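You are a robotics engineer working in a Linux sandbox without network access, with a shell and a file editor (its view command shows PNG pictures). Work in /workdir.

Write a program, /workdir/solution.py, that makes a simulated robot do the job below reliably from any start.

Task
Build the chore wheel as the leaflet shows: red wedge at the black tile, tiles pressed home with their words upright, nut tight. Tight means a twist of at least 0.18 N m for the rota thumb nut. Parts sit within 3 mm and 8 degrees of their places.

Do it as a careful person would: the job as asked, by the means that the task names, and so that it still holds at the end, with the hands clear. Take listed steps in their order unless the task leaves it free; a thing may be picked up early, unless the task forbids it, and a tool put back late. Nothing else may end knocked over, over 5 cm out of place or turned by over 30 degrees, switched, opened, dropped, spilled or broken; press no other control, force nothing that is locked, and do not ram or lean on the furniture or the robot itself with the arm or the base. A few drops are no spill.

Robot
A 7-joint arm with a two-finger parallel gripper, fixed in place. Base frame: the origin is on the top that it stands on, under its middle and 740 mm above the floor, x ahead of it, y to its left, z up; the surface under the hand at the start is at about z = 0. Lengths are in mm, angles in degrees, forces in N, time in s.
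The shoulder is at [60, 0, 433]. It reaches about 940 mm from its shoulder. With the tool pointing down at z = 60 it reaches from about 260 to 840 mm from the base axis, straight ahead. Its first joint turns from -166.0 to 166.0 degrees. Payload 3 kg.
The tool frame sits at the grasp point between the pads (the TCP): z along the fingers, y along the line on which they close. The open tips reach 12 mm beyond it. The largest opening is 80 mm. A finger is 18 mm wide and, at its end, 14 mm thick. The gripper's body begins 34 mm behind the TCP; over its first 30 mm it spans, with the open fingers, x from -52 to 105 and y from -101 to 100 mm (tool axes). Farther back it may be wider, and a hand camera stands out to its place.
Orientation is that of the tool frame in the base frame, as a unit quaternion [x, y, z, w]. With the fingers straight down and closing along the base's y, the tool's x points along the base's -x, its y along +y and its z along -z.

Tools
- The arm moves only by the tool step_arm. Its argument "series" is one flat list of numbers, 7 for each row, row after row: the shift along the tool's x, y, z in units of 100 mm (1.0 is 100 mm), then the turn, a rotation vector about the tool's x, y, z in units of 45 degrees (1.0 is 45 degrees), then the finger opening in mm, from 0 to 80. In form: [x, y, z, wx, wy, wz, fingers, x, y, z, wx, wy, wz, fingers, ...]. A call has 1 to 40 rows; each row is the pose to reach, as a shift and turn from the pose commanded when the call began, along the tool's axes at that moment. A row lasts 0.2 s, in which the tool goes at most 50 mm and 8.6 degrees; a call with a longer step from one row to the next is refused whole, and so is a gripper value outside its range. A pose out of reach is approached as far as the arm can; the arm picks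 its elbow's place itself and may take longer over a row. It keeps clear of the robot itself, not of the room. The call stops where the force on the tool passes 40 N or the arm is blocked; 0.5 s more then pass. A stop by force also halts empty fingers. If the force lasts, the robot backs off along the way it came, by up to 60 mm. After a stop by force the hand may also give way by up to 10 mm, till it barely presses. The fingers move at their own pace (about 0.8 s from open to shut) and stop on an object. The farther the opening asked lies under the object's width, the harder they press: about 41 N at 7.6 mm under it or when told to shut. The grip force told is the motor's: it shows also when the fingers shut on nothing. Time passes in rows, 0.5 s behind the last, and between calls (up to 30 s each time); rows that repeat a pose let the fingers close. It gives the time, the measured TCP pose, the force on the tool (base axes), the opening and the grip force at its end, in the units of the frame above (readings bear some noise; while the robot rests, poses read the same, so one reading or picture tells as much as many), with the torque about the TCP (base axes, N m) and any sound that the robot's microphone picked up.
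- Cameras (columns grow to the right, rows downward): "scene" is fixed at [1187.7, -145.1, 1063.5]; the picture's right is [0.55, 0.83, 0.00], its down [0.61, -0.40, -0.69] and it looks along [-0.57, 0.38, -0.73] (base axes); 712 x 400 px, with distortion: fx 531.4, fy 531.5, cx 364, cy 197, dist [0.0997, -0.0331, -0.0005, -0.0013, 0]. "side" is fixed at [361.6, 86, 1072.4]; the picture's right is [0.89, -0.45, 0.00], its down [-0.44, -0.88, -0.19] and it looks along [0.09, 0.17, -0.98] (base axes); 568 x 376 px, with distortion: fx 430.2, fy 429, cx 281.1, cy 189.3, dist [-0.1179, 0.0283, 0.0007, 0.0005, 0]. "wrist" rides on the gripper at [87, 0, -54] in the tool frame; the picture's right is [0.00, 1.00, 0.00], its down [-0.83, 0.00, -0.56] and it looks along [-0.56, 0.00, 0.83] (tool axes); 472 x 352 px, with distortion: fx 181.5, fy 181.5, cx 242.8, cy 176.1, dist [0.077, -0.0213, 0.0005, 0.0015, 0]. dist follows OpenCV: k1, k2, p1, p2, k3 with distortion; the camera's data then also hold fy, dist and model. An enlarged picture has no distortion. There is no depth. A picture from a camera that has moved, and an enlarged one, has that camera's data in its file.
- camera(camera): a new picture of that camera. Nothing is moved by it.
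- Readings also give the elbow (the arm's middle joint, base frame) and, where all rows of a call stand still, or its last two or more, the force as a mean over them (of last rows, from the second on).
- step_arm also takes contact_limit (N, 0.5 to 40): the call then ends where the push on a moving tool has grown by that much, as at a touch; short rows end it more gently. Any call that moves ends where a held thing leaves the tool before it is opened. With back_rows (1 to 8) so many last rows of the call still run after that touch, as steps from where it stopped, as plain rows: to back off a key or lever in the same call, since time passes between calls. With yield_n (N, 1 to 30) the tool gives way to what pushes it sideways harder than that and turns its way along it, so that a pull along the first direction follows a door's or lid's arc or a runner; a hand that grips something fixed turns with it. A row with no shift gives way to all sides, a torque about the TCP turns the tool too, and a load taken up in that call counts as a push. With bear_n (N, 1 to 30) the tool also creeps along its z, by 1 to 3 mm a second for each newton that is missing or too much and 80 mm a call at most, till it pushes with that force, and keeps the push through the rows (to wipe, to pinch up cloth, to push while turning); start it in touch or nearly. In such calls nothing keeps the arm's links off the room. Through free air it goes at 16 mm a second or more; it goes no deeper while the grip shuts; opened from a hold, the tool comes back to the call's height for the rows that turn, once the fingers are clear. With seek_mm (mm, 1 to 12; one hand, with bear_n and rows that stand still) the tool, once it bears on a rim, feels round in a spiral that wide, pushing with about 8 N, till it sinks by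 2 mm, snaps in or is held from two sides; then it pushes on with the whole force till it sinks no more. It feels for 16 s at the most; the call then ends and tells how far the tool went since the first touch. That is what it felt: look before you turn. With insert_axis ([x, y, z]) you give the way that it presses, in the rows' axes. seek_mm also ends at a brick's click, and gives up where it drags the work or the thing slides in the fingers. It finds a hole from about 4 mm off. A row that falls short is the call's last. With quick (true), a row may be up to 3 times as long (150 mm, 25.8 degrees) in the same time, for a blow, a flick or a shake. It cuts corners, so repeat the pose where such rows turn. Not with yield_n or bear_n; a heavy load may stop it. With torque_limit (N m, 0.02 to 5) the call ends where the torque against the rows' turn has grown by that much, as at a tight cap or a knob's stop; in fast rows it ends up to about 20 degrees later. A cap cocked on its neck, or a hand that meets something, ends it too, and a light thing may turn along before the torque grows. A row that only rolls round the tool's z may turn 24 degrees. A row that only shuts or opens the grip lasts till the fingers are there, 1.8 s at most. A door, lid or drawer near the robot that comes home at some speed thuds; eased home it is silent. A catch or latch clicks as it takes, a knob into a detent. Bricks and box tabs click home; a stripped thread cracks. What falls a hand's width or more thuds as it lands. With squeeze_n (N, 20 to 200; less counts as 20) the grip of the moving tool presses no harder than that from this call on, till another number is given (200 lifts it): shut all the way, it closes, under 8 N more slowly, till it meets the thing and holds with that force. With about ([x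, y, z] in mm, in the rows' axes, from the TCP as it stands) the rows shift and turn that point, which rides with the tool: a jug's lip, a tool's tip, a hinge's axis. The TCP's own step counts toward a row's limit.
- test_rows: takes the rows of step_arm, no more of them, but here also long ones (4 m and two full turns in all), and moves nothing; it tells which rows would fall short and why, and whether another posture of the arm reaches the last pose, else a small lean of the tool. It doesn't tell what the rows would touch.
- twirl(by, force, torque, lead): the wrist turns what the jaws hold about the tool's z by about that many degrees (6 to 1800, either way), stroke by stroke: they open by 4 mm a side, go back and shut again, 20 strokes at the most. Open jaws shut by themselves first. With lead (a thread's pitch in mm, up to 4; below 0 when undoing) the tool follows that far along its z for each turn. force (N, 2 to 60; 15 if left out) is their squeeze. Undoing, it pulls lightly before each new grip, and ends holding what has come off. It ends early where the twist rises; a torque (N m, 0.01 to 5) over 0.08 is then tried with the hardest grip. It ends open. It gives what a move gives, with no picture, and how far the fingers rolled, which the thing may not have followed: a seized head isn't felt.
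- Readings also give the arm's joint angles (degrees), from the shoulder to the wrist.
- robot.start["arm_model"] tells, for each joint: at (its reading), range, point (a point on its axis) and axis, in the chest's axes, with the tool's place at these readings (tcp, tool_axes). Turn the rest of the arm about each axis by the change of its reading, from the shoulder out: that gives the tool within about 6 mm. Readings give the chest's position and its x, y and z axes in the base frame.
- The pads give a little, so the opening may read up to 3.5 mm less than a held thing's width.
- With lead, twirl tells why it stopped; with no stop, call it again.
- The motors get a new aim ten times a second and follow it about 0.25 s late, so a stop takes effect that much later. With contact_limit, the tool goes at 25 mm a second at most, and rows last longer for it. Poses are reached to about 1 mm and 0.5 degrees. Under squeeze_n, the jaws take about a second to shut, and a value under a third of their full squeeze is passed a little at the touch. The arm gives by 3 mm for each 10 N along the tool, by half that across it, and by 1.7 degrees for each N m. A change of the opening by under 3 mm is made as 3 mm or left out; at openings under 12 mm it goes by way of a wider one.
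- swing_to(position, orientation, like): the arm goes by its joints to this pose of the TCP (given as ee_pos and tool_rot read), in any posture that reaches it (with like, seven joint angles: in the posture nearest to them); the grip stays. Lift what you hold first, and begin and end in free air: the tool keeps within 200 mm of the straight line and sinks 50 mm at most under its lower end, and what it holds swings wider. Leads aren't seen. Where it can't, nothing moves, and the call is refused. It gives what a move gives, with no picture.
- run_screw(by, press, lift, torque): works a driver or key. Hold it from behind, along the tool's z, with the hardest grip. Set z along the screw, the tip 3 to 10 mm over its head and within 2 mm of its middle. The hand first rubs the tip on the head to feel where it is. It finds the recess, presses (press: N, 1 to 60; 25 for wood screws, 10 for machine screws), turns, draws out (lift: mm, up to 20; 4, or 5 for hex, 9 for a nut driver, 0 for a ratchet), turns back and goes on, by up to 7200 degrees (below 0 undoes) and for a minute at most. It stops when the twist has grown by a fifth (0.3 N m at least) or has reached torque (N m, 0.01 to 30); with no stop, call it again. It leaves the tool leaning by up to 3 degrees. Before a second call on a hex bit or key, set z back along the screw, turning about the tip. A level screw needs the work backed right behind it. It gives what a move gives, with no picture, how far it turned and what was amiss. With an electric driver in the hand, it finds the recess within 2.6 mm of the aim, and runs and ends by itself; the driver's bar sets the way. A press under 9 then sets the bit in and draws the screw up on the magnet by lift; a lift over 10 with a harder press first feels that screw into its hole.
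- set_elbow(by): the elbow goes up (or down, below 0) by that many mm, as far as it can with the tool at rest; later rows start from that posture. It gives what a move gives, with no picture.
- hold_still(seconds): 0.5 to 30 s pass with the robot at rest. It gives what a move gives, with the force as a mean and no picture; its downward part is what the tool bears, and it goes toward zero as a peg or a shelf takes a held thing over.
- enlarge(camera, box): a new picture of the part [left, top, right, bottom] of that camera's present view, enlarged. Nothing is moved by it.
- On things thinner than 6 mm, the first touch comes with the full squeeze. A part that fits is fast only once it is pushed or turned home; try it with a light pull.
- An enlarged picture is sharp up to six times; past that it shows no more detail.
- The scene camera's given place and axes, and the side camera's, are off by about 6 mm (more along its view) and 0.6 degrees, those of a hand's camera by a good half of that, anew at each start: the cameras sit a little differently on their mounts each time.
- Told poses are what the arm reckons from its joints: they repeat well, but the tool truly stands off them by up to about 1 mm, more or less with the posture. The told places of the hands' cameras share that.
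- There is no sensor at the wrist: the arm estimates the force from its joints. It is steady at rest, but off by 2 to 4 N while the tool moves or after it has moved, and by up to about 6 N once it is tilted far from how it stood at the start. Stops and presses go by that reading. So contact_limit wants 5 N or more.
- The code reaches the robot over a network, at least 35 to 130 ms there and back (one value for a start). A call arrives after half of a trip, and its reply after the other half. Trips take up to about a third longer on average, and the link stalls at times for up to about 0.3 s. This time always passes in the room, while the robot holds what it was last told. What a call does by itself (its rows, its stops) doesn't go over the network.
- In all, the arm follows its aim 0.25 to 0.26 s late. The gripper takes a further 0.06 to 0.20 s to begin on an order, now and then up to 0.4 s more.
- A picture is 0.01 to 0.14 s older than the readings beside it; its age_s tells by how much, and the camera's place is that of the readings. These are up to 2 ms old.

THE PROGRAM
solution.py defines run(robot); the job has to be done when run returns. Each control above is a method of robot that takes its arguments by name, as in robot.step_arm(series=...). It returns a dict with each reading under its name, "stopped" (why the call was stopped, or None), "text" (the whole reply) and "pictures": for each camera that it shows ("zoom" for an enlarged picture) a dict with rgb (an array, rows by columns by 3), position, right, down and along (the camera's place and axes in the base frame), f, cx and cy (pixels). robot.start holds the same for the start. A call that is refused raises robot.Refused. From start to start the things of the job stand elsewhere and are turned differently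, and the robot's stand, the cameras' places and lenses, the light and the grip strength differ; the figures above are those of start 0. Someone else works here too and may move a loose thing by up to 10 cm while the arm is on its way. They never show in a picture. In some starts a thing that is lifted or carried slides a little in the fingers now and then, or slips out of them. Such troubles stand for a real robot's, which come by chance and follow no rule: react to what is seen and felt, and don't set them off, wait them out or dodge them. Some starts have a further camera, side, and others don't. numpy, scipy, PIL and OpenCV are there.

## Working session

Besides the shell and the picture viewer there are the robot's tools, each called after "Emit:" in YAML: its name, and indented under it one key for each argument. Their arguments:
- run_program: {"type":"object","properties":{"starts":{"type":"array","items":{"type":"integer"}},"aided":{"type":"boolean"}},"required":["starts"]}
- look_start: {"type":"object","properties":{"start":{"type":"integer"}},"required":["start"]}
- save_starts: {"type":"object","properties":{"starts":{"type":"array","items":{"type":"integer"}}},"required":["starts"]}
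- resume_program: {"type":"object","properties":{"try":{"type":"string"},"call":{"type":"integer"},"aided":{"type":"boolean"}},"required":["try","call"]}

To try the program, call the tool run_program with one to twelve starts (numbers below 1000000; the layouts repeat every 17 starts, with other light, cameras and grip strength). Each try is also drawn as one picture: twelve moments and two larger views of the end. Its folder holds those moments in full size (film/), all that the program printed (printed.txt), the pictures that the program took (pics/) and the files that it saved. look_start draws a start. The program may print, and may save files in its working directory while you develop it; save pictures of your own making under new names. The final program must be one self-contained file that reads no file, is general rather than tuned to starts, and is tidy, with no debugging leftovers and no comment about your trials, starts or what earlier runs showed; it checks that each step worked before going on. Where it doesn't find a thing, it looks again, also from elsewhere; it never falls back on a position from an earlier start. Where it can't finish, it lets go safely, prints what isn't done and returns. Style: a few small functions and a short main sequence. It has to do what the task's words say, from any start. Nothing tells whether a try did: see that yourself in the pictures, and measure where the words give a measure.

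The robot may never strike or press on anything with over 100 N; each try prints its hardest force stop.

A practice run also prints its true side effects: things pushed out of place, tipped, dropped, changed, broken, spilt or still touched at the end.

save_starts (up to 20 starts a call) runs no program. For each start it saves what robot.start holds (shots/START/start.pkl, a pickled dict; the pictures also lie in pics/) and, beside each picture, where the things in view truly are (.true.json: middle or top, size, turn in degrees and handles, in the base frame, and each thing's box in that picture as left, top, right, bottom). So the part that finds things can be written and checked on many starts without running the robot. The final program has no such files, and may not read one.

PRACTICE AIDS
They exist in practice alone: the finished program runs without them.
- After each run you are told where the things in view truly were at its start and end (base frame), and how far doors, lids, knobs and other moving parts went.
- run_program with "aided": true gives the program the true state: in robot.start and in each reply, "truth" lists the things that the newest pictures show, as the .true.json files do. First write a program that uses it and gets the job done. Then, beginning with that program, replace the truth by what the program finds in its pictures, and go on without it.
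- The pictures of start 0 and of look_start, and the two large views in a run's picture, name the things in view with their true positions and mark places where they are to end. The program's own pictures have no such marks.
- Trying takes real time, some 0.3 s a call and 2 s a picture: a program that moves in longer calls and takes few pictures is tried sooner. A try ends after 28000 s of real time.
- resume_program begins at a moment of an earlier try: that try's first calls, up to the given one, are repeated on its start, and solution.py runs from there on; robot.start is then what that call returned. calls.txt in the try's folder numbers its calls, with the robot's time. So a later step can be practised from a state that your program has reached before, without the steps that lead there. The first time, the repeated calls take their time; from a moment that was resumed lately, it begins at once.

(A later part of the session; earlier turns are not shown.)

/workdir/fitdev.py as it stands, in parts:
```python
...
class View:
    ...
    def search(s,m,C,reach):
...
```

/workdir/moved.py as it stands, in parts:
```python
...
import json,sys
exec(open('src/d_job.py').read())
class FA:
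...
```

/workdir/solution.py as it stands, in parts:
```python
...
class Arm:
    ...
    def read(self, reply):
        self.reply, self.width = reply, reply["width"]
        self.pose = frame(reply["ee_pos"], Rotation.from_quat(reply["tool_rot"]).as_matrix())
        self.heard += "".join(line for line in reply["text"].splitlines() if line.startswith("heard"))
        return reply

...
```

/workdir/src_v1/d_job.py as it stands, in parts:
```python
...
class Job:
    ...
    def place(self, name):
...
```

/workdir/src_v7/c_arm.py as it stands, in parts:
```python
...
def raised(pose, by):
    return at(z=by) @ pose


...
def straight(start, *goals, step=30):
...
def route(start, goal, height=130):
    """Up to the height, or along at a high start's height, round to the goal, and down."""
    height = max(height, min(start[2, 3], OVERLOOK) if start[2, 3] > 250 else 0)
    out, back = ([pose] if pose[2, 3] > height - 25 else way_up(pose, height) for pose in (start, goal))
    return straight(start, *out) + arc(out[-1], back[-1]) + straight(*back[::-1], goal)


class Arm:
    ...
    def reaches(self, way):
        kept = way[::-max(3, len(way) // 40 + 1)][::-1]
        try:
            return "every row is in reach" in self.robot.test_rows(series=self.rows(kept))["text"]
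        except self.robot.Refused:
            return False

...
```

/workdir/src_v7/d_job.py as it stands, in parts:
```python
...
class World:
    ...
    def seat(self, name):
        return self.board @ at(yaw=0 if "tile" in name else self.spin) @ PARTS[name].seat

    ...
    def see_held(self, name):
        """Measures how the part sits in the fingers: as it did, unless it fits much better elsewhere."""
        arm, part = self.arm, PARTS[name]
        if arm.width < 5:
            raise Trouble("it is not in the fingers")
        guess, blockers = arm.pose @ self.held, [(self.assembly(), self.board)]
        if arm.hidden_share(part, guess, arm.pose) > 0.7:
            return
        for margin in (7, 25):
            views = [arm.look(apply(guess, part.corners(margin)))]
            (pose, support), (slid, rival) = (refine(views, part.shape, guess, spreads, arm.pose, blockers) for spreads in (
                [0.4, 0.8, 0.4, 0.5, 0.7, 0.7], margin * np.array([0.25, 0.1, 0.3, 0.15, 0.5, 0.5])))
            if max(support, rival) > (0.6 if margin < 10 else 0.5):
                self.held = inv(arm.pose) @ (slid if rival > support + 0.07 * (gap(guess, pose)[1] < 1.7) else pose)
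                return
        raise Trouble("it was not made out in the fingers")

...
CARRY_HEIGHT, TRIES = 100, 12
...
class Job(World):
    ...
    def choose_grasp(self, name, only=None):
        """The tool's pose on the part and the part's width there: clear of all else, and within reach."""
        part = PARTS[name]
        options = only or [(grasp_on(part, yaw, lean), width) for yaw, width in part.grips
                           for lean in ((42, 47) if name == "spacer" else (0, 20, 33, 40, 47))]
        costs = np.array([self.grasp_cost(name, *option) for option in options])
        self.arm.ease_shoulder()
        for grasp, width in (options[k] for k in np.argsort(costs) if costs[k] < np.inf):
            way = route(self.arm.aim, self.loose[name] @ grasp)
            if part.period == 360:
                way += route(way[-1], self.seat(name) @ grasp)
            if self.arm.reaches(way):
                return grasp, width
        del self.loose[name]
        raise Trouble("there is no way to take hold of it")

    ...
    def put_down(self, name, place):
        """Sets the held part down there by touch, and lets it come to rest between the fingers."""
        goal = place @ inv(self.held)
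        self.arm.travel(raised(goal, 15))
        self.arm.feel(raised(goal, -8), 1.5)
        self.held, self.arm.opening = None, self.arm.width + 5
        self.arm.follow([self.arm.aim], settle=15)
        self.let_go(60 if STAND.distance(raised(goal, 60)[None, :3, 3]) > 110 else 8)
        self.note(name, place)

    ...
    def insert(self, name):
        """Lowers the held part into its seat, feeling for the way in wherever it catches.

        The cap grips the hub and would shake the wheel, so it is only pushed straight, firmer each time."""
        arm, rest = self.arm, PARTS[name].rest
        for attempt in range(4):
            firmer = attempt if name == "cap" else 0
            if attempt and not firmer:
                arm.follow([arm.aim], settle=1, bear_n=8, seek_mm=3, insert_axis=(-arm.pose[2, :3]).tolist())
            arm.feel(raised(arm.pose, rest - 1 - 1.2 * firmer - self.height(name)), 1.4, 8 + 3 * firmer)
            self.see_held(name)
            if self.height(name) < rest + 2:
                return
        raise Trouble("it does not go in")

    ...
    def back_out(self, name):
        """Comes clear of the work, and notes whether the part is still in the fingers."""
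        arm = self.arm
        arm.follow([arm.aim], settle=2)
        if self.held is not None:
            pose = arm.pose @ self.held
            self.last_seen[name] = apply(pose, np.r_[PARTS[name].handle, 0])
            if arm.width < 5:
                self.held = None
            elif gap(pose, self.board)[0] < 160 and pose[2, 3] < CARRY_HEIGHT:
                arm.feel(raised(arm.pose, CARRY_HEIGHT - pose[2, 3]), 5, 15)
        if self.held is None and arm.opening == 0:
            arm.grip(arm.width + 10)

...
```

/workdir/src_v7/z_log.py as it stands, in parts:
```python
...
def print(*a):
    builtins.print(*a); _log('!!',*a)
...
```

```bash
cd /workdir && grep -A22 "fingers met" runs/060_start113/log.txt | grep -vE "^\s+\[[0-9]+\]" | cut -c1-180; grep -E "SEEN black" runs/060_start113/log.txt; ls runs/060_start113 | grep -v fit | head -20
```

```text
!! black tile - the fingers met something
    back_out<recover [755.7 236.5  33.8] F [-0.3, -2.6, 0.1] w 67.0 j [24, -32, 47, -150] t 174.1 
    unwind<recover [647.4 199.7 164.9] F [-0.1, -0.2, -1.2] w 67.0 j [-2, 2, 34, -2] t 180.7 
OVERLOOK [391.58 302.39   0.  ] True t 186.2
BOARD [392.41 302.2    0.38] -5.04294963231131 spin 0
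OVERLOOK [755.43 236.02   0.  ] True t 192.4
SEEN red wedge [647.5 197.7   3.9] 2 0 sure 0.88 like 1.00
NOT SEEN red wedge [644.4 274.4   3.6] -178 0 sure 0.00 like 1.00
SEEN black tile [742.5 311.4   3.6] 92 0 sure 1.92 like 0.81
SEEN black tile, upside down [742.5 311.6   3.4] 92 0 sure 0.96 like 1.00
SEEN black tile, on its side [739.8 310.5   2.1] 92 0 sure 0.71 like 1.00
NOT SEEN black tile, on its side [763.4 316.7   3. ] 91 0 sure 0.00 like 1.00
SEEN black tile [756.2 236.    3.5] 93 0 sure 1.83 like 0.85
SEEN black tile [755.4 236.    3.7] 93 0 sure 1.88 like 0.81
SEEN black tile [742.5 311.4   3.6] 92 0 sure 1.92 like 0.81
SEEN black tile, upside down [742.5 311.6   3.4] 92 0 sure 0.96 like 1.00
SEEN black tile, on its side [739.8 310.5   2.1] 92 0 sure 0.71 like 1.00
NOT SEEN black tile, on its side [763.4 316.7   3. ] 91 0 sure 0.00 like 1.00
NOT SEEN black tile, on its side [652.4 201.9  10.5] 3 9 sure 0.00 like 1.00
NOT SEEN black tile, on its side [649.5 358.6   3.4] 3 0 sure 0.00 like 1.00
NOT SEEN black tile, on its side [657.7 203.2  18.5] 3 7 sure 0.00 like 1.00
NOT SEEN black tile, on its side [655.2 354.   17.7] 3 0 sure 0.00 like 1.00
NOT SEEN black tile, on its side [629.  202.9  21.9] 2 7 sure 0.00 like 1.00
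SEEN black tile [741.7 310.2   3.8] 92 0 sure 1.88 like 0.81
calls.txt
film
film.png
log.txt
pics
printed.txt
solution.py
state.txt
```

```bash
cd /workdir && python3 - <<'E'
import glob,re,collections
c=collections.Counter()
for f in sorted(glob.glob('runs/0[4-6]*/log.txt')):
    cur=None
    for l in open(f):
        m=re.match(r'GRASP (.*) yaw',l)
        if m: cur=m.group(1)
        m=re.search(r'heard: ([^|\n]*)',l)
        if m: c[(cur and cur.split()[-1],m.group(1).strip(), l.split()[0])]+=1
for k,v in sorted(c.items(),key=str): print(k,v)
E
```

```text
('side', 'pop', 'go<travel') 1
('spacer', 'thud', 'go<travel') 1
('tile', 'snap', 'feel<insert') 5
('tile', 'snap', 'insert<fit_in') 12
('tile', 'snap', 'press<fit_in') 118
```

```bash
cd /workdir && python3 - <<'E'
import sys; sys.path.insert(0,'/workdir'); from sub import sub
sub('d_job.py','''1.4, 8 + 3 * firmer)
            self.see_held(name)
''','''1.4, 8 + 3 * firmer)
            if "snap" in arm.heard:
                return
            self.see_held(name)
''')
sub('d_job.py','''            if arm.width < 5:
                self.held = None
            elif gap''','''            if arm.width < 5 or "snap" in arm.heard:
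                self.held = None
            elif gap''')
sub('d_job.py','''        """Comes clear of the work, and notes whether the part is still in the fingers."""''',
'''        """Comes clear of the work with the part, unless that has left the fingers or has snapped home."""''')
sub('d_job.py','''                way += route(way[-1], self.seat(name) @ grasp)
''','''                way += way_to_place(way[-1], self.seat(name), inv(grasp))
''')
sub('d_job.py','''            goal = place @ inv(self.held)
            hover = raised(goal, CARRY_HEIGHT - place[2, 3])
            if self.arm.reaches(route(self.arm.aim, hover, hover[2, 3]) + straight(hover, goal)):
                return place
''','''            if self.arm.reaches(way_to_place(self.arm.aim, place, self.held)):
                return place
        self.tried.append(self.taken_from @ inv(self.held))
''')
E
sed -n 245,278p src/d_job.py
```

```text
        """Whether all wedges are still in their pockets; those that are not count as missing again."""
        _, views = self.see_seat("red wedge")
        strays = [name for name in self.built if "wedge" in name and not (self.shows_seated(name, views) or self.sits(name))]
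        self.built = [name for name in self.built if name not in strays]
        return not strays


# ---------------------------------------------------------------- the job

CARRY_HEIGHT, TRIES = 100, 12
HELD_UPRIGHT = "cap", "nut"
RESTS = [(100, 55), (-100, 55), (100, 105), (-100, 105)]


def strain(tool):
    """How awkward the wrist's turn is at this pose of the tool."""
    _, bearing, _, yaw = polar(tool)
    return max(0, abs(yaw - bearing - 45) - 100) / 10 + abs(wrap(yaw - bearing)) / 200


def grasp_on(part, yaw, lean=0):
    drop = 12 * np.cos(np.radians(lean)) + 8.3 * np.sin(np.radians(lean))
    return tool_at((*part.handle, part.tips + drop), yaw, lean)


class Job(World):
    """The steps of the assembly."""

    def __init__(self, arm):
        super().__init__(arm)
        self.taken_from, self.felt_home = None, False
        self.tried, self.failures = [], 0

    def set_up(self):
```

```bash
cd /workdir && python3 - <<'E'
import sys; sys.path.insert(0,'/workdir'); from sub import sub
sub('d_job.py','''class Job(World):
''','''def way_to_place(start, place, held):
    """The tool's way to above the place, and down till the part that it holds is there."""
    goal = place @ inv(held)
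    hover = raised(goal, CARRY_HEIGHT - place[2, 3])
    return route(start, hover, hover[2, 3]) + straight(hover, goal)


class Job(World):
''')
E
sh build.sh src/z_log.py && python3 -c "import ast;ast.parse(open('/workdir/solution.py').read())" && awk 'length>125{print FILENAME": "FNR": "length}' src/[a-e]*.py; python3 -m pyflakes solution.py 2>&1 | head
```

```text
src/d_job.py: 178: 127
src/d_job.py: 466: 127
python3.13: No module named pyflakes
```

Emit:
run_program:
  starts: [111,109,94]
  aided: true

```text
start 111: the program ran to its end; ended at 850 s after 393 calls; force stops 1, the hardest at 42 N; side effects: none; picture: runs/061_start111/film.png
truly, at the start (base frame, mm): rota board middle [279.0, 314.0, 41.0], turned 2.0 degrees; nylon spacer middle [73.0, 238.0, 9.0], turned 180.0 degrees; rota disc middle [5.0, 365.0, 23.0], turned 0.0 degrees; hub cap middle [-63.0, 238.0, 17.0], turned 180.0 degrees; red room wedge middle [532.0, 236.0, 17.0], turned -4.0 degrees; yellow room wedge middle [544.0, 397.0, 17.0], turned -4.0 degrees; blue room wedge middle [538.0, 317.0, 17.0], turned -4.0 degrees; rota thumb nut middle [5.0, 238.0, 12.0], turned 180.0 degrees; black bins tile middle [641.0, 222.0, 13.0], turned 86.0 degrees; green floors tile middle [654.0, 394.0, 13.0], turned 86.0 degrees; purple bath tile middle [648.0, 308.0, 13.0], turned 86.0 degrees; grey piece tray middle [578.0, 313.0, 6.0], turned -4.0 degrees; blue network plug middle [618.0, 496.0, 7.0], turned -157.0 degrees; blue network plug middle [658.0, 496.0, 7.0], turned 29.0 degrees; red network plug middle [746.0, 381.0, 7.0], turned -32.0 degrees; yellow network plug middle [682.0, 496.0, 7.0], turned -96.0 degrees
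truly, at the end (base frame, mm): rota board middle [284.0, 221.0, 41.0], turned 0.0 degrees; nylon spacer middle [284.0, 201.0, 23.0], turned 101.0 degrees; rota disc middle [284.0, 201.0, 47.0], turned 0.0 degrees; hub cap middle [284.0, 200.0, 58.0], turned 146.0 degrees; red room wedge middle [284.0, 241.0, 46.0], turned 0.0 degrees; yellow room wedge middle [318.0, 180.0, 46.0], turned -120.0 degrees; blue room wedge middle [249.0, 181.0, 46.0], turned 120.0 degrees; rota thumb nut middle [284.0, 201.0, 79.0], turned 68.0 degrees; black bins tile middle [284.0, 298.0, 27.0], turned 1.0 degrees; green floors tile middle [378.0, 131.0, 27.0], turned 0.0 degrees; purple bath tile middle [190.0, 130.0, 27.0], turned 1.0 degrees; grey piece tray middle [578.0, 313.0, 6.0], turned -4.0 degrees; grey disc tray middle [5.0, 320.0, 6.0], turned 0.0 degrees; chore wheel leaflet middle [284.0, 612.0, 133.0], turned -2.0 degrees
setting up - the board was not made out
The chore wheel is built and its nut is tight.

start 109: the program ran to its end; ended at 1223 s after 675 calls; force stops 0; side effects: none; picture: runs/061_start109/film.png
truly, at the start (base frame, mm): rota board middle [392.0, 300.0, 41.0], turned 1.0 degrees; nylon spacer middle [188.0, 241.0, 9.0], turned -180.0 degrees; rota disc middle [120.0, 368.0, 23.0], turned 0.0 degrees; hub cap middle [52.0, 240.0, 17.0], turned -180.0 degrees; red room wedge middle [626.0, 239.0, 17.0], turned 0.0 degrees; yellow room wedge middle [626.0, 401.0, 17.0], turned 0.0 degrees; blue room wedge middle [626.0, 320.0, 17.0], turned 0.0 degrees; rota thumb nut middle [120.0, 241.0, 12.0], turned -180.0 degrees; black bins tile middle [736.0, 234.0, 13.0], turned 90.0 degrees; green floors tile middle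 [736.0, 406.0, 13.0], turned 90.0 degrees; purple bath tile middle [736.0, 320.0, 13.0], turned 90.0 degrees; grey disc tray middle [120.0, 323.0, 6.0], turned 0.0 degrees; chore wheel leaflet middle [421.0, 580.0, 133.0], turned -2.0 degrees; green t-shirt middle [21.0, 588.0, 46.0], its own corners (two of the hem, then the upper outer ends) [[64.0, 687.0, 2.0], [46.0, 655.0, 2.0], [-18.0, 686.0, 31.0], [-4.0, 685.0, 4.0]], the middle of its top edge [0.0, 530.0, 79.0], 12% lying open
truly, at the end (base frame, mm): rota board middle [391.0, 300.0, 41.0], turned 1.0 degrees; nylon spacer middle [391.0, 280.0, 23.0], turned 108.0 degrees; rota disc middle [391.0, 280.0, 47.0], turned 3.0 degrees; hub cap middle [290.0, 384.0, 31.0], turned 92.0 degrees; red room wedge middle [389.0, 320.0, 46.0], turned 2.0 degrees; yellow room wedge middle [476.0, 270.0, 34.0], turned -79.0 degrees; blue room wedge middle [358.0, 259.0, 46.0], turned 123.0 degrees; rota thumb nut middle [120.0, 241.0, 12.0], turned -180.0 degrees; black bins tile middle [390.0, 377.0, 27.0], turned 1.0 degrees; green floors tile middle [487.0, 212.0, 27.0], turned 1.0 degrees; purple bath tile middle [299.0, 209.0, 27.0], turned 1.0 degrees; grey piece tray middle [666.0, 320.0, 6.0], turned 0.0 degrees; chore wheel leaflet middle [421.0, 580.0, 133.0], turned -2.0 degrees; blue network plug middle [718.0, 496.0, 7.0], turned -157.0 degrees; blue network plug middle [758.0, 496.0, 7.0], turned 29.0 degrees; yellow network plug middle [782.0, 496.0, 7.0], turned -96.0 degrees
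yellow wedge - it slipped out of the fingers
yellow wedge - it is not where it was
yellow wedge - the fingers missed it
yellow wedge - it is not where it was
yellow wedge - the fingers missed it
yellow wedge - it is not where it was
yellow wedge - the fingers missed it
yellow wedge - it is not where it was
yellow wedge - the fingers missed it
yellow wedge - it is not where it was
yellow wedge - the arm fell short
yellow wedge - it is not where it was
yellow wedge - the arm fell short
Not done (gave up): yellow wedge, cap, nut

start 94: the program ran to its end; ended at 758 s after 385 calls; force stops 0; side effects: none; picture: runs/061_start94/film.png
truly, at the start (base frame, mm): rota board middle [279.0, 314.0, 41.0], turned 2.0 degrees; nylon spacer middle [73.0, 238.0, 9.0], turned 180.0 degrees; rota disc middle [5.0, 365.0, 23.0], turned 0.0 degrees; hub cap middle [-63.0, 238.0, 17.0], turned 180.0 degrees; red room wedge middle [532.0, 236.0, 17.0], turned -4.0 degrees; yellow room wedge middle [544.0, 397.0, 17.0], turned -4.0 degrees; blue room wedge middle [538.0, 317.0, 17.0], turned -4.0 degrees; rota thumb nut middle [5.0, 238.0, 12.0], turned 180.0 degrees; black bins tile middle [641.0, 222.0, 13.0], turned 86.0 degrees; green floors tile middle [654.0, 394.0, 13.0], turned 86.0 degrees; purple bath tile middle [648.0, 308.0, 13.0], turned 86.0 degrees; grey piece tray middle [578.0, 313.0, 6.0], turned -4.0 degrees
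truly, at the end (base frame, mm): rota board middle [278.0, 313.0, 41.0], turned 2.0 degrees; rota disc middle [279.0, 292.0, 47.0], turned 3.0 degrees; hub cap middle [279.0, 293.0, 58.0], turned 92.0 degrees; red room wedge middle [277.0, 332.0, 46.0], turned 3.0 degrees; yellow room wedge middle [314.0, 274.0, 46.0], turned -118.0 degrees; blue room wedge middle [245.0, 271.0, 46.0], turned 122.0 degrees; rota thumb nut middle [279.0, 293.0, 79.0], turned 78.0 degrees; black bins tile middle [275.0, 390.0, 27.0], turned 2.0 degrees; green floors tile middle [375.0, 226.0, 27.0], turned 2.0 degrees; purple bath tile middle [187.0, 219.0, 27.0], turned 2.0 degrees; chore wheel leaflet middle [284.0, 612.0, 133.0], turned -2.0 degrees; grey disc tray middle [5.0, 320.0, 6.0], turned 0.0 degrees; grey piece tray middle [578.0, 313.0, 6.0], turned -4.0 degrees; blue network plug middle [618.0, 496.0, 7.0], turned -157.0 degrees
black tile - the fingers missed it
The chore wheel is built and its nut is tight.
```

View /workdir/runs/061_start109/film.png

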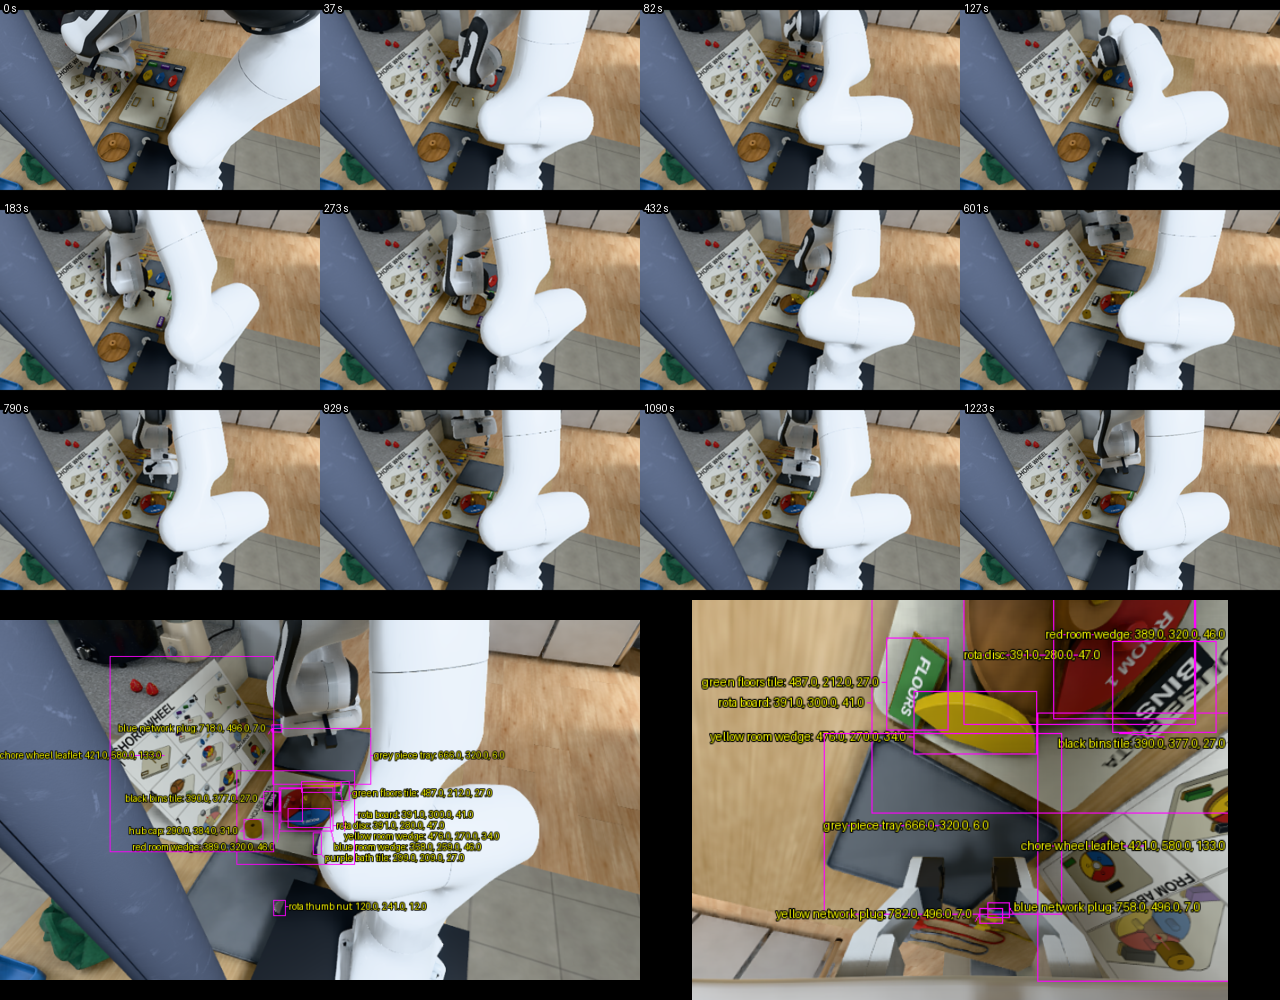

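```bash
cd /workdir && grep -vE "^\s+\[[0-9]+\]" runs/061_start109/log.txt | awk '/GRASP yellow/{f=1} f{print; n++} n>90{exit}' | cut -c1-170; grep -n -i "force" runs/061_start111/log.txt | cut -c1-330 | head
```

```text
GRASP yellow wedge yaw 90 lean 0 13 [691.42  35.14  27.72  90.14] t 319.4
SEEN yellow wedge [625.7 362.3   4.7] 0 0 sure 0.91 like 1.00
    feel<pick [626.  398.1  28.5] F [-1.2, 0.0, -0.5] w 23.8 j [-6, 9, 35, -60] t 331.8 
    pick [626.1 398.2  28.8] F [-1.1, 0.2, -0.4] w 23.8 j [-6, 9, 35, -60] t 333.1 
    grip<pick [626.  398.2  28.7] F [-0.9, 0.4, -0.4] w 12.9 j [-6, 9, 35, -60] t 334.5 
    go<travel [-192.87  104.17   67.45    0.22    0.39  107.16] F [0.0, -0.7, 0.5] w 0.0 j [-9, 12, 37, -51] t 336.6 stopped in row 8: the held thing left the tool; the c
!! yellow wedge - it slipped out of the fingers
    back_out<recover [-193.19  104.34   67.65    0.22    0.39  107.32] F [-0.2, -0.6, 0.6] w 0.0 j [-9, 12, 37, -51] t 337.8 
    grip<back_out [607.1 385.4 124.2] F [-0.4, -0.7, 0.8] w 9.9 j [-9, 12, 37, -51] t 339.2 
    unwind<recover [566.7 356.4 165.1] F [-0.8, 0.1, -0.6] w 9.9 j [-1, 1, 34, 0] t 343.2 
OVERLOOK [392.22 280.45   0.  ] True t 347.9
BOARD [392.01 281.06   0.33] 1.2274166575790217 spin 0.9194032920752393
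OVERLOOK [606.68 385.07   0.  ] True t 355.7
SEEN yellow wedge [608.9 308.1   4.2] -4 0 sure 0.93 like 1.00
NOT SEEN yellow wedge [620.6 386.9   2.8] 175 0 sure 0.00 like 1.00
GRASP yellow wedge yaw 90 lean 0 13 [649.62  31.93  28.22  86.02] t 355.7
SEEN yellow wedge [608.8 308.6   4.7] -4 0 sure 0.92 like 1.00
    feel<pick [611.1 343.8  28.3] F [-0.2, 0.3, 1.7] w 24.8 j [6, -11, 28, -48] t 371.2 
    pick [611.2 343.9  28.7] F [-0.1, 0.5, 1.6] w 24.8 j [6, -11, 28, -48] t 372.4 
    grip<pick [611.2 343.9  28.6] F [-0.4, 0.4, 1.5] w 12.9 j [6, -11, 28, -48] t 373.9 
    go<bring [-0.98 -0.05  9.66 -0.13 -0.25  0.27] F [0.1, -1.3, -1.0] w 12.9 j [-5, 26, 7, 44] t 386.0 
    go<bring [-0.98 -0.05  9.46 -0.13 -0.25 -0.23] F [0.1, -1.3, -1.3] w 12.9 j [-5, 26, 7, 44] t 387.4 
    go<bring [ 0.3   0.13  9.26 -0.02 -0.22 -0.23] F [0.0, -0.9, -1.0] w 12.9 j [-5, 26, 7, 44] t 388.8 
    feel<insert [-0.17  0.88  3.86  0.01 -0.33 -0.23] F [0.4, -0.4, 1.9] w 12.9 j [-5, 26, 7, 44] t 391.0 stopped in row 8: touch
    feel<insert [-0.12  0.89  3.76  0.04 -0.44 -0.23] F [-0.2, -0.7, 1.9] w 12.9 j [-5, 26, 7, 44] t 392.5 stopped in row 4: touch
    insert<fit_in [ 2.5   0.43 -0.71 -4.54 -1.62  5.1 ] F [-2.5, 0.4, 7.5] w 13.2 j [-5, 24, 7, 42] t 409.9 the tool went since the first touch: [0.3, -2.0, -4.4]
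    feel<insert [ 2.27  0.49 -0.72 -4.48 -1.39  5.47] F [-0.1, -0.4, 7.2] w 13.2 j [-4, 24, 6, 41] t 410.7 
    grip<let_go [ 1.89  1.1  -0.07 -1.02  0.31 -1.87] F [-1.2, 0.1, 0.2] w 23.1 j [-4, 24, 6, 41] t 412.5 
    let_go<fit_in [424.8 261.   57. ] F [-0.5, 0.0, 0.3] w 23.1 j [-4, 24, 7, 41] t 413.4 
    grip<let_go [424.5 261.1 113.1] F [-1.6, 1.2, -1.2] w 79.9 j [-10, 21, 14, 44] t 416.5 
SEATED yellow wedge spin 0.8 t 416.5
GRASP red wedge yaw 90 lean 0 13 [612.28  22.6   27.36  89.84] t 416.5
SEEN red wedge [625.6 200.2   4.4] 0 0 sure 0.93 like 1.00
    feel<pick [625.9 235.7  28.4] F [-0.4, 0.0, 0.3] w 23.8 j [7, -16, 23, -57] t 428.9 
    pick [626.  235.6  28.6] F [-0.2, 0.1, 0.3] w 23.8 j [7, -16, 23, -57] t 430.1 
    grip<pick [625.9 235.5  28.6] F [-0.7, -0.6, 0.5] w 12.9 j [8, -16, 24, -57] t 431.4 
    go<bring [-0.08 -0.27  9.94 -0.05 -0.09 -0.03] F [0.0, 1.5, -0.1] w 12.9 j [4, -21, 7, -32] t 441.3 
    feel<insert [-0.07  0.34  0.24 -0.05 -0.09 -0.03] F [0.3, 1.8, 2.6] w 12.9 j [4, -21, 6, -32] t 443.5 
    grip<let_go [ 0.12 -0.64 -0.78  0.15 -0.08 -0.2 ] F [0.1, 1.1, 0.7] w 22.8 j [4, -21, 6, -32] t 444.8 
    let_go<fit_in [391.9 315.4  59.3] F [-0.1, 0.9, -0.1] w 22.8 j [4, -21, 6, -32] t 445.6 
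    grip<let_go [391.8 315.6 115.2] F [0.0, -0.4, 0.3] w 79.5 j [9, -19, 12, -34] t 448.8 
SEATED red wedge spin 0.6 t 448.8
WEDGES True ['cap', 'nut']
GRASP cap yaw 90 lean 47 43 [240.89  91.95  34.23  87.81] t 448.8
SEEN cap [ 52.2 240.8   4. ] -2 0 sure 0.95 like 1.00
    feel<pick [ 52.1 241.2  34.1] F [-1.3, 1.5, 0.0] w 53.5 j [13, -13, 46, 12] t 460.5 
    pick [ 52.1 241.3  34.2] F [-1.4, 1.6, -0.2] w 53.5 j [13, -13, 46, 12] t 461.7 
    grip<pick [ 52.  241.3  34.2] F [-1.4, 1.5, 0.0] w 42.2 j [13, -13, 46, 12] t 463.6 
    feel<put_down [100.55  55.11 -26.89   0.03   0.01 -90.12] F [-0.1, -0.7, 1.1] w 42.2 j [-2, 23, 81, 16] t 474.3 stopped in row 13: touch
    feel<put_down [100.65  55.11 -26.89   0.03   0.01 -90.12] F [0.2, -0.6, 1.0] w 42.2 j [-2, 23, 81, 16] t 475.5 stopped in row 3: touch
    put_down<set_aside [492.2 338.5  48.7] F [0.4, -0.8, 0.4] w 47.5 j [-2, 23, 81, 16] t 479.5 
    grip<let_go [492.2 338.5  48.6] F [0.2, -0.5, 0.5] w 57.4 j [-2, 23, 81, 16] t 480.7 
    let_go<put_down [491.8 338.4  52.5] F [0.4, -0.4, -0.4] w 57.4 j [-2, 23, 81, 16] t 481.5 
    grip<let_go [491.6 338.6 108. ] F [-0.1, -1.7, -0.6] w 79.9 j [-2, 23, 84, 17] t 484.5 
GRASP cap yaw 120 lean 0 43 [547.96  38.09  46.66  31.26] t 484.5
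SEEN cap [491.6 339.1  17.5] -89 0 sure 0.81 like 1.00
    feel<pick [491.4 338.5  46.2] F [-0.6, 0.1, -0.3] w 54.1 j [-3, 8, 15, 1] t 496.9 
    pick [491.5 338.5  46.4] F [-0.2, -0.2, -0.5] w 54.1 j [-3, 8, 15, 1] t 498.1 
    grip<pick [491.5 338.5  46.3] F [-0.7, 0.1, -0.2] w 42.2 j [-3, 8, 15, 1] t 499.6 
    go<bring [ -0.68  -0.63  24.49   0.38   0.03 -89.97] F [-0.5, 0.1, -0.3] w 42.2 j [-2, 10, 6, 2] t 506.5 
    feel<insert [ -0.45  -0.15   2.19   0.49  -0.04 -89.97] F [-0.6, -0.3, 4.4] w 42.2 j [-1, 10, 4, 1] t 510.7 
    sway_home<fit_in [ -1.62  -0.14   1.09   0.24   0.   -90.02] F [0.1, -0.4, 0.4] w 42.2 j [-1, 10, 4, 1] t 514.1 
    sway_home<fit_in [ -1.13  -0.55  -0.21   0.24   0.   -90.02] F [-1.9, -1.2, 3.5] w 41.2 j [-1, 10, 4, 1] t 517.3 
    grip<let_go [ -0.73  -0.56  -1.31   0.24   0.   -90.02] F [-0.9, -0.5, 0.8] w 51.5 j [-1, 10, 3, 1] t 518.5 
    let_go<fit_in [392.1 280.1  76. ] F [-0.7, -0.4, 0.3] w 51.5 j [-1, 10, 4, 1] t 519.5 
    grip<let_go [391.9 280.2 132.7] F [-0.5, -0.5, -0.7] w 79.9 j [-4, 8, 11, 3] t 522.5 
SEATED cap spin 1.6 t 522.5
NOT SEATED yellow wedge spin 1.5 t 530.6
WEDGES False ['yellow wedge', 'nut']
OVERLOOK [391.83 280.78   0.  ] True t 539.5
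NOT SEEN yellow wedge [523.  283.9  17.6] 106 0 sure 0.00 like 1.00
NOT SEEN yellow wedge [448.1 266.4  18.1] -79 0 sure 0.00 like 1.00
SEATED cap spin 1.7 t 551.8
GRASP cap yaw 45 lean 0 43 [434.82  40.21  73.77  47.87] t 551.8
SEEN cap [392.2 280.7  46.4] 3 0 sure 0.78 like 1.00
    feel<pick [392.6 281.   75.3] F [-1.4, -0.6, 0.0] w 54.1 j [-1, 5, 5, -11] t 565.9 
    pick<take_off [392.6 281.   75.4] F [-1.2, -0.5, 0.1] w 54.1 j [-1, 5, 5, -11] t 567.1 
    grip<pick [392.6 281.   75.4] F [-1.4, -0.5, 0.1] w 42.6 j [-1, 5, 5, -11] t 568.9 
    feel<put_down [-96.88 108.41 -27.39  -0.05  -0.04  13.23] F [-1.5, 0.4, 1.1] w 42.6 j [-1, 2, 4, -2] t 576.8 stopped in row 13: touch
    feel<put_down [-96.88 108.41 -27.39  -0.05  -0.04  13.07] F [-1.3, 0.0, 1.2] w 42.6 j [-1, 2, 4, -2] t 578.0 stopped in row 3: touch
    put_down<set_aside [290.1 384.6  46.8] F [-0.9, 0.3, 0.1] w 47.5 j [-1, 2, 4, -2] t 582.0 
    grip<let_go [290.1 384.6  46.7] F [-0.8, 0.2, 0.1] w 57.4 j [-1, 2, 4, -2] t 583.2 
    let_go<put_down [290.1 384.4  51.5] F [-1.2, 0.5, -0.8] w 57.4 j [-1, 2, 4, -2] t 584.0 
    grip<let_go [290.7 384.3 106.7] F [-0.7, 0.3, -0.2] w 79.9 j [-1, 1, 10, -2] t 587.0 
NOT SEATED yellow wedge spin 1.6 t 592.3
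OVERLOOK [423.48 264.29   0.  ] True t 601.3
NOT SEEN yellow wedge [522.4 286.2  17.1] 105 0 sure 0.00 like 1.00
NOT SEEN yellow wedge [445.2 265.   17.7] -78 0 sure 0.00 like 1.00
OVERLOOK [423.48 264.29   0.  ] True t 610.6
NOT SEEN yellow wedge [522.8 284.9  17.5] 105 0 sure 0.00 like 1.00
NOT SEEN yellow wedge [445.5 267.3  17.8] -80 0 sure 0.00 like 1.00
65:    feel<insert [-0.47 -0.22 -1.11  0.16 -4.04  0.2 ] F [-0.1, -0.8, -4.4] w 23.2 j [19, 14, 16, 13] t 165.8 stops so far: 1, the hardest at 42 N | stopped in row 1: the force on the tool passed its limit at 42 N (the readings are from after the stop); the commanded pose is now the measured one
```

```bash
cd /workdir && awk '/t 382|t 386.0/{f=1} f{print; n++} n>28{exit}' runs/061_start109/log.txt | cut -c1-170; echo ...; awk '/t 499.6/{f=1} f{print; n++} n>40{exit}' runs/061_start109/log.txt | cut -c1-170; cat v.py
```

```text
    go<bring [-0.98 -0.05  9.66 -0.13 -0.25  0.27] F [0.1, -1.3, -1.0] w 12.9 j [-5, 26, 7, 44] t 386.0 
    go<bring [-0.98 -0.05  9.46 -0.13 -0.25 -0.23] F [0.1, -1.3, -1.3] w 12.9 j [-5, 26, 7, 44] t 387.4 
    go<bring [ 0.3   0.13  9.26 -0.02 -0.22 -0.23] F [0.0, -0.9, -1.0] w 12.9 j [-5, 26, 7, 44] t 388.8 
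    feel<insert [-0.17  0.88  3.86  0.01 -0.33 -0.23] F [0.4, -0.4, 1.9] w 12.9 j [-5, 26, 7, 44] t 391.0 stopped in row 8: touch
    feel<insert [-0.12  0.89  3.76  0.04 -0.44 -0.23] F [-0.2, -0.7, 1.9] w 12.9 j [-5, 26, 7, 44] t 392.5 stopped in row 4: touch
  [112] see_held<insert<fit_in [-0.42 -0.14  0.23  0.58  3.09 -1.21] 0.82
  [113] see_held<insert<fit_in [-0.43 -0.19 -0.02  0.51  4.37 -1.36] 0.85
    insert<fit_in [ 2.5   0.43 -0.71 -4.54 -1.62  5.1 ] F [-2.5, 0.4, 7.5] w 13.2 j [-5, 24, 7, 42] t 409.9 the tool went since the first touch: [0.3, -2.0, -4.4]
    feel<insert [ 2.27  0.49 -0.72 -4.48 -1.39  5.47] F [-0.1, -0.4, 7.2] w 13.2 j [-4, 24, 6, 41] t 410.7 
  [114] see_held<insert<fit_in [ 0.9  -0.36  0.54 -0.62 -0.29  0.94] 0.45
  [115] see_held<insert<fit_in [ 0.71 -0.19 -0.51 -1.22 -3.41  7.39] 0.85
    grip<let_go [ 1.89  1.1  -0.07 -1.02  0.31 -1.87] F [-1.2, 0.1, 0.2] w 23.1 j [-4, 24, 6, 41] t 412.5 
    let_go<fit_in [424.8 261.   57. ] F [-0.5, 0.0, 0.3] w 23.1 j [-4, 24, 7, 41] t 413.4 
    grip<let_go [424.5 261.1 113.1] F [-1.6, 1.2, -1.2] w 79.9 j [-10, 21, 14, 44] t 416.5 
  [116] see_board<see_seat<sits [0.49 0.08 0.17 0.09 0.02 0.03] 0.81
  [117] see_wheel<see_board<see_seat [-0.19  0.19  0.17 -0.04  0.04  0.31] 0.74
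  [118] shows_seated<sits<is_home [-0.55  1.    0.16  0.2  -0.53 -0.19] 0.83
SEATED yellow wedge spin 0.8 t 416.5
GRASP red wedge yaw 90 lean 0 13 [612.28  22.6   27.36  89.84] t 416.5
  [119] examine<recognise<pick [ 0.4   0.42  1.07  0.01 -0.01  0.1 ] 0.93
SEEN red wedge [625.6 200.2   4.4] 0 0 sure 0.93 like 1.00
    feel<pick [625.9 235.7  28.4] F [-0.4, 0.0, 0.3] w 23.8 j [7, -16, 23, -57] t 428.9 
    pick [626.  235.6  28.6] F [-0.2, 0.1, 0.3] w 23.8 j [7, -16, 23, -57] t 430.1 
  [120] pick [ 0.09 -0.15  0.34  0.05 -0.01 -0.04] 0.9
    grip<pick [625.9 235.5  28.6] F [-0.7, -0.6, 0.5] w 12.9 j [8, -16, 24, -57] t 431.4 
  [121] see_board<bring<fit_in [-0.46 -0.31 -0.5  -0.06  0.02  0.05] 0.81
  [122] see_wheel<see_board<bring [ 0.21 -0.3   0.67  0.05 -0.04 -0.39] 0.7
  [123] see_held<bring<fit_in [-0.25  0.18 -0.16  0.01  0.58 -0.04] 0.75
  [124] see_held<bring<fit_in [-0.35 -0.   -0.1  -0.16  0.79 -0.24] 0.75
...
    grip<pick [491.5 338.5  46.3] F [-0.7, 0.1, -0.2] w 42.2 j [-3, 8, 15, 1] t 499.6 
  [141] see_board<bring<fit_in [ 0.53  0.1   0.05 -0.01 -0.05 -0.02] 0.77
  [142] see_wheel<see_board<bring [-0.36 -0.47  0.44  0.03 -0.13 -0.04] 0.72
  [143] see_held<bring<fit_in [-0.04  0.06  0.08  0.04 -0.13  0.04] 0.89
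  [144] see_held<bring<fit_in [-0.06  0.07  0.11  0.07 -0.17  0.38] 0.89
  [145] see_board<see_seat<bring [-0.21  0.13  0.24 -0.05 -0.07  0.01] 0.77
  [146] see_wheel<see_board<see_seat [-0.33 -0.62  0.46  0.05 -0.24 -0.18] 0.72
    go<bring [ -0.68  -0.63  24.49   0.38   0.03 -89.97] F [-0.5, 0.1, -0.3] w 42.2 j [-2, 10, 6, 2] t 506.5 
    feel<insert [ -0.45  -0.15   2.19   0.49  -0.04 -89.97] F [-0.6, -0.3, 4.4] w 42.2 j [-1, 10, 4, 1] t 510.7 
  [147] see_held<insert<fit_in [ 0.09 -0.    0.01  0.05  0.12  0.06] 0.88
  [148] see_held<insert<fit_in [0.08 0.01 0.01 0.09 0.1  1.65] 0.88
    sway_home<fit_in [ -1.62  -0.14   1.09   0.24   0.   -90.02] F [0.1, -0.4, 0.4] w 42.2 j [-1, 10, 4, 1] t 514.1 
    sway_home<fit_in [ -1.13  -0.55  -0.21   0.24   0.   -90.02] F [-1.9, -1.2, 3.5] w 41.2 j [-1, 10, 4, 1] t 517.3 
    grip<let_go [ -0.73  -0.56  -1.31   0.24   0.   -90.02] F [-0.9, -0.5, 0.8] w 51.5 j [-1, 10, 3, 1] t 518.5 
    let_go<fit_in [392.1 280.1  76. ] F [-0.7, -0.4, 0.3] w 51.5 j [-1, 10, 4, 1] t 519.5 
    grip<let_go [391.9 280.2 132.7] F [-0.5, -0.5, -0.7] w 79.9 j [-4, 8, 11, 3] t 522.5 
  [149] see_board<see_seat<sits [-0.9  -0.05  0.31 -0.04  0.01 -0.17] 0.71
  [150] see_wheel<see_board<see_seat [-0.37  0.36  0.12  0.06 -0.08  1.57] 0.53
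  [151] shows_seated<sits<is_home [ 0.41 -0.23  0.88  0.89 -0.64 -1.26] 0.8
SEATED cap spin 1.6 t 522.5
  [152] see_board<see_seat<wedges_sit [ 0.15 -0.16 -0.14  0.04 -0.02 -0.02] 0.72
  [153] see_wheel<see_board<see_seat [-0.46  0.53  0.05  0.09  0.01  0.08] 0.69
  [154] shows_seated<wedges_sit [ 0.62  0.07  0.8  -1.12  0.06  0.36] 0.9
  [155] shows_seated<wedges_sit [ 1.15 -1.15 -0.85  0.48  3.71  0.39] 0.56
  [156] see_board<see_seat<sits [ 0.    0.03 -0.04  0.02 -0.01  0.01] 0.72
  [157] see_wheel<see_board<see_seat [-0.47  0.56  0.1   0.09  0.03  0.01] 0.68
  [158] shows_seated<sits<wedges_sit [ 1.16 -1.19 -0.8   0.46  3.81  0.48] 0.55
  [159] see_board<see_seat<sits [-0.25 -0.05  0.27 -0.07  0.13  0.08] 0.82
  [160] see_wheel<see_board<see_seat [-0.08  0.11  0.44  0.14  0.02 -0.17] 0.67
  [161] shows_seated<sits<wedges_sit [-0.63  0.17 -1.45 -4.14  2.58  0.74] 0.5
NOT SEATED yellow wedge spin 1.5 t 530.6
  [162] shows_seated<wedges_sit [-0.05  1.51 -0.84  1.39 -0.73 -0.83] 0.73
WEDGES False ['yellow wedge', 'nut']
OVERLOOK [391.83 280.78   0.  ] True t 539.5
  [163] examine<survey<take_off [-2.24  0.59 -0.39 -0.    0.01  5.74] 0.31
  [164] examine<survey<take_off [ 2.14 -1.09 -1.29 12.92 13.36  0.78] 0.37
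NOT SEEN yellow wedge [523.  283.9  17.6] 106 0 sure 0.00 like 1.00
  [165] examine<survey<take_off [0.93 0.36 0.11 0.01 0.   0.84] 0.28
  [166] examine<survey<take_off [-0.66 -0.03  1.72  3.58 -2.96  0.  ] 0.3
NOT SEEN yellow wedge [448.1 266.4  18.1] -79 0 sure 0.00 like 1.00
  [167] see_board<see_seat<sits [ 0.23 -0.05 -0.54 -0.1   0.01  0.  ] 0.83
# v.py run n[:view] ...   draws recorded fits
from lib import *
import sys
run=sys.argv[1]; run=int(run) if run.isdigit() else run; ims=[]
for a in sys.argv[2:]:
    n,*k=a.split(':'); d=loadfit(run,int(n))
    for v in ([d['views'][int(k[0])]] if k else d['views']):
        im=draw(v,d['shape'],d['result'][0],d['blockers'],gain=1.4); cv2.putText(im,a,(5,20),0,.7,(255,255,0),2); ims.append(im)
sheet(ims)
```

```bash
cd /workdir && sed -n 1,72p runs/061_start111/log.txt | cut -c1-190
```

```text
  [1] board_spots<find_board<set_up [ 2.79  9.19 11.4  -0.53  0.07 -1.28] 0.86
  [2] board_spots<find_board<set_up [ 2.22 -0.2  -1.58  0.24  0.31  1.59] 0.42
  [3] board_spots<find_board<set_up [ -1.73  -2.08 -11.14  -0.3    0.05  -0.91] 0.38
  [4] board_spots<find_board<set_up [ 1.57  0.66 -2.31 -0.01 -0.34  0.12] 0.32
OVERLOOK [276.16 281.56   0.  ] True t 11.1
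  [5] find_board<set_up [ 0.77  0.7  -3.42  0.04 -0.01  1.75] 0.84
BOARD [276.94 297.26   0.  ] 1.7520172197971922 spin 0
!! setting up - the board was not made out
OVERLOOK [276.94 297.26   0.  ] True t 50.2
  [6] find_board<set_up [-0.77 -2.21 -3.96  0.01  0.01  0.52] 0.85
BOARD [286.17 215.05   0.  ] 0.5164366400401865 spin 0
CALIB [289.1  212.11   0.05] 0.9657006478231825 [ 88.43  -2.46 -56.24]
    unwind<ease_shoulder<overlook [299.2 227.1 180.1] F [0.3, 0.7, -0.6] w 80.0 j [26, -3, 11, 2] t 85.8 
OVERLOOK [ 18.97 217.56   0.  ] True t 92.5
  [7] examine<survey<set_up [-3.19  0.94  1.37  0.01  0.01  0.17] 0.9
SEEN disc [  3.8 365.5   4.4] 0 0 sure 0.90 like 1.00
  [8] examine<survey<set_up [-0.67  0.36  0.12  0.01 -0.03  0.4 ] 0.92
SEEN spacer [ 72.3 238.9   3.1] 0 0 sure 0.92 like 1.00
  [9] examine<survey<set_up [-0.49 -1.68  0.57 -0.    0.02 -1.03] 0.91
SEEN cap [-64.  238.4   3.6] -1 0 sure 0.91 like 1.00
  [10] examine<survey<set_up [-1.22 -0.97  1.24  0.    0.   -0.  ] 0.72
SEEN nut [  4.2 239.1   4.2] 0 0 sure 0.72 like 1.00
OVERLOOK [558.9  226.66  -0.  ] True t 107.2
  [11] examine<survey<set_up [ 0.18  0.98  1.17 -0.05 -0.03  0.83] 0.85
SEEN purple tile [648.  309.4   4.2] 86 0 sure 1.85 like 0.77
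  [12] examine<survey<set_up [-0.4   0.74  0.96 -0.04 -0.05  0.94] 0.84
SEEN green tile [654.3 395.6   4. ] 86 0 sure 1.84 like 0.80
  [13] examine<survey<set_up [ 1.27 -0.22  0.7   0.03  0.01  0.93] 0.81
SEEN blue wedge [535.1 278.2   3.7] -4 0 sure 0.81 like 1.00
  [14] examine<survey<set_up [-1.14 -3.09  0.53 -0.   -0.    1.  ] 0.37
  [15] examine<survey<set_up [-0.86 -2.44  2.84 -5.12  5.55 -0.07] 0.35
NOT SEEN blue wedge [540.5 354.8   3.5] 176 0 sure 0.00 like 1.00
  [16] examine<survey<set_up [-0.02  0.29  0.45  0.03  0.01  0.89] 0.9
SEEN yellow wedge [540.9 359.5   3.4] -4 0 sure 0.90 like 1.00
  [17] examine<survey<set_up [-1.09 -0.67  0.15 -0.02  0.01  0.71] 0.48
  [18] examine<survey<set_up [-1.13 -0.61  0.37 -1.19  1.07  0.36] 0.48
NOT SEEN yellow wedge [546.3 436.2   3.2] 176 0 sure 0.00 like 1.00
  [19] examine<survey<set_up [2.7  0.96 1.23 0.   0.02 0.83] 0.92
SEEN red wedge [529.4 197.1   4.2] -4 0 sure 0.92 like 1.00
  [20] examine<survey<set_up [ 1.92 -2.89  0.62  0.01 -0.    0.83] 0.39
  [21] examine<survey<set_up [ 1.47 -2.98  1.65  4.59 -3.62  0.87] 0.39
NOT SEEN red wedge [535.  273.8   3.6] 176 0 sure 0.00 like 1.00
  [22] examine<survey<set_up [-0.44 -0.47  0.59  0.01  0.    0.86] 0.85
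SEEN black tile [641.9 223.5   3.6] 86 0 sure 1.85 like 0.82
GRASP purple tile yaw 0 lean 33 24 [664.39  27.75  28.25  85.83] t 107.2
  [23] examine<recognise<pick [-0.95  0.07  0.98  0.01 -0.02 -0.02] 0.9
SEEN purple tile [647.8 308.5   5.1] 86 0 sure 1.90 like 0.78
    feel<pick [647.4 308.6  29. ] F [1.0, 2.1, 0.4] w 35.6 j [13, -40, 72, -31] t 128.0 
    pick [647.5 308.4  29.3] F [1.1, 2.0, 0.3] w 35.6 j [13, -40, 72, -31] t 129.2 
  [24] pick [-0.01  0.06  0.03  0.01 -0.04 -0.03] 0.89
    grip<pick [647.5 308.3  29.3] F [1.1, 2.1, 0.6] w 23.0 j [13, -40, 72, -31] t 130.8 
  [25] see_board<bring<fit_in [ 0.17 -0.12  0.45  0.03 -0.01 -0.18] 0.93
  [26] see_held<bring<fit_in [ 0.07  0.21  0.32 -0.14 -0.58 -0.14] 0.91
  [27] see_held<bring<fit_in [ 0.04  0.18  0.47 -0.31 -0.92 -0.27] 0.92
  [28] see_board<see_seat<bring [ 0.37 -0.18 -0.18  0.01 -0.08  0.1 ] 0.92
    go<bring [-0.31 -0.55  9.6  -0.04 -0.25 -0.15] F [0.2, 0.0, 0.2] w 23.0 j [21, 14, 16, 13] t 142.9 
    go<bring [-0.31 -0.55  9.6  -0.04 -0.25 -0.15] F [0.4, -0.1, 0.3] w 23.0 j [21, 14, 16, 13] t 144.3 
    go<bring [ 0.89  0.24  8.5  -0.    0.25 -0.04] F [-0.6, 0.4, -0.6] w 23.0 j [20, 14, 16, 13] t 145.8 
    feel<insert [ 0.14  0.1   5.3   0.11  0.11 -0.07] F [-0.6, -0.2, -0.3] w 23.0 j [20, 14, 16, 13] t 147.8 stopped in row 7: touch
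    feel<insert [-0.36  0.    3.5   0.11  0.11 -0.07] F [-1.2, -0.6, 0.4] w 23.0 j [20, 14, 15, 13] t 149.2 stopped in row 4: touch
    feel<insert [-0.37 -0.13  3.3   0.03  0.36  0.07] F [-0.7, -0.5, -0.4] w 23.0 j [20, 14, 16, 13] t 150.4 stopped in row 3: touch
  [29] see_held<insert<fit_in [ 0.33 -0.04  0.33 -0.26 -0.92 -0.28] 0.8
  [30] see_held<insert<fit_in [ 0.7  -0.06  0.32 -0.14 -4.76 -0.2 ] 0.9
    insert<fit_in [-0.65  0.47 -0.71  0.12 -4.04  0.09] F [0.7, -0.8, -3.7] w 23.2 j [20, 14, 16, 13] t 164.7 the tool went since the first touch: [-1.7, 0.7, -4.5] | heard: snap | stopped i
    feel<insert [-0.47 -0.22 -1.11  0.16 -4.04  0.2 ] F [-0.1, -0.8, -4.4] w 23.2 j [19, 14, 16, 13] t 165.8 stops so far: 1, the hardest at 42 N | stopped in row 1: the force on the tool pa
    grip<let_go [-0.47 -0.22 -1.31  0.16 -4.04  0.2 ] F [-0.1, -0.2, -0.1] w 33.2 j [19, 14, 16, 13] t 167.1 stops so far: 1, the hardest at 42 N
    let_go<fit_in [195.3 139.7  45.8] F [0.0, -0.6, -0.5] w 33.2 j [20, 14, 16, 13] t 167.9 stops so far: 1, the hardest at 42 N
    go<let_go [195.5 140.  101.3] F [0.2, -1.2, -1.0] w 33.2 j [28, 18, 26, 12] t 169.6 stops so far: 1, the hardest at 42 N
    grip<let_go [195.5 140.  101.2] F [-0.1, -1.0, -1.4] w 80.0 j [28, 18, 26, 12] t 171.1 stops so far: 1, the hardest at 42 N
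  [31] see_board<see_seat<sits [-1.64 -0.22  1.55 -0.01 -0.01 -0.36] 0.73
  [32] shows_seated<sits<is_home [ 0.1   0.2  -0.73  0.67 -1.23  0.39] 0.88
SEATED purple tile spin 0 t 171.1
```

```bash
cd /workdir && python3 v.py 061_start109 118:1 146:1 150:1 155:1 160:1 161:3
```

```text
(no output)
```

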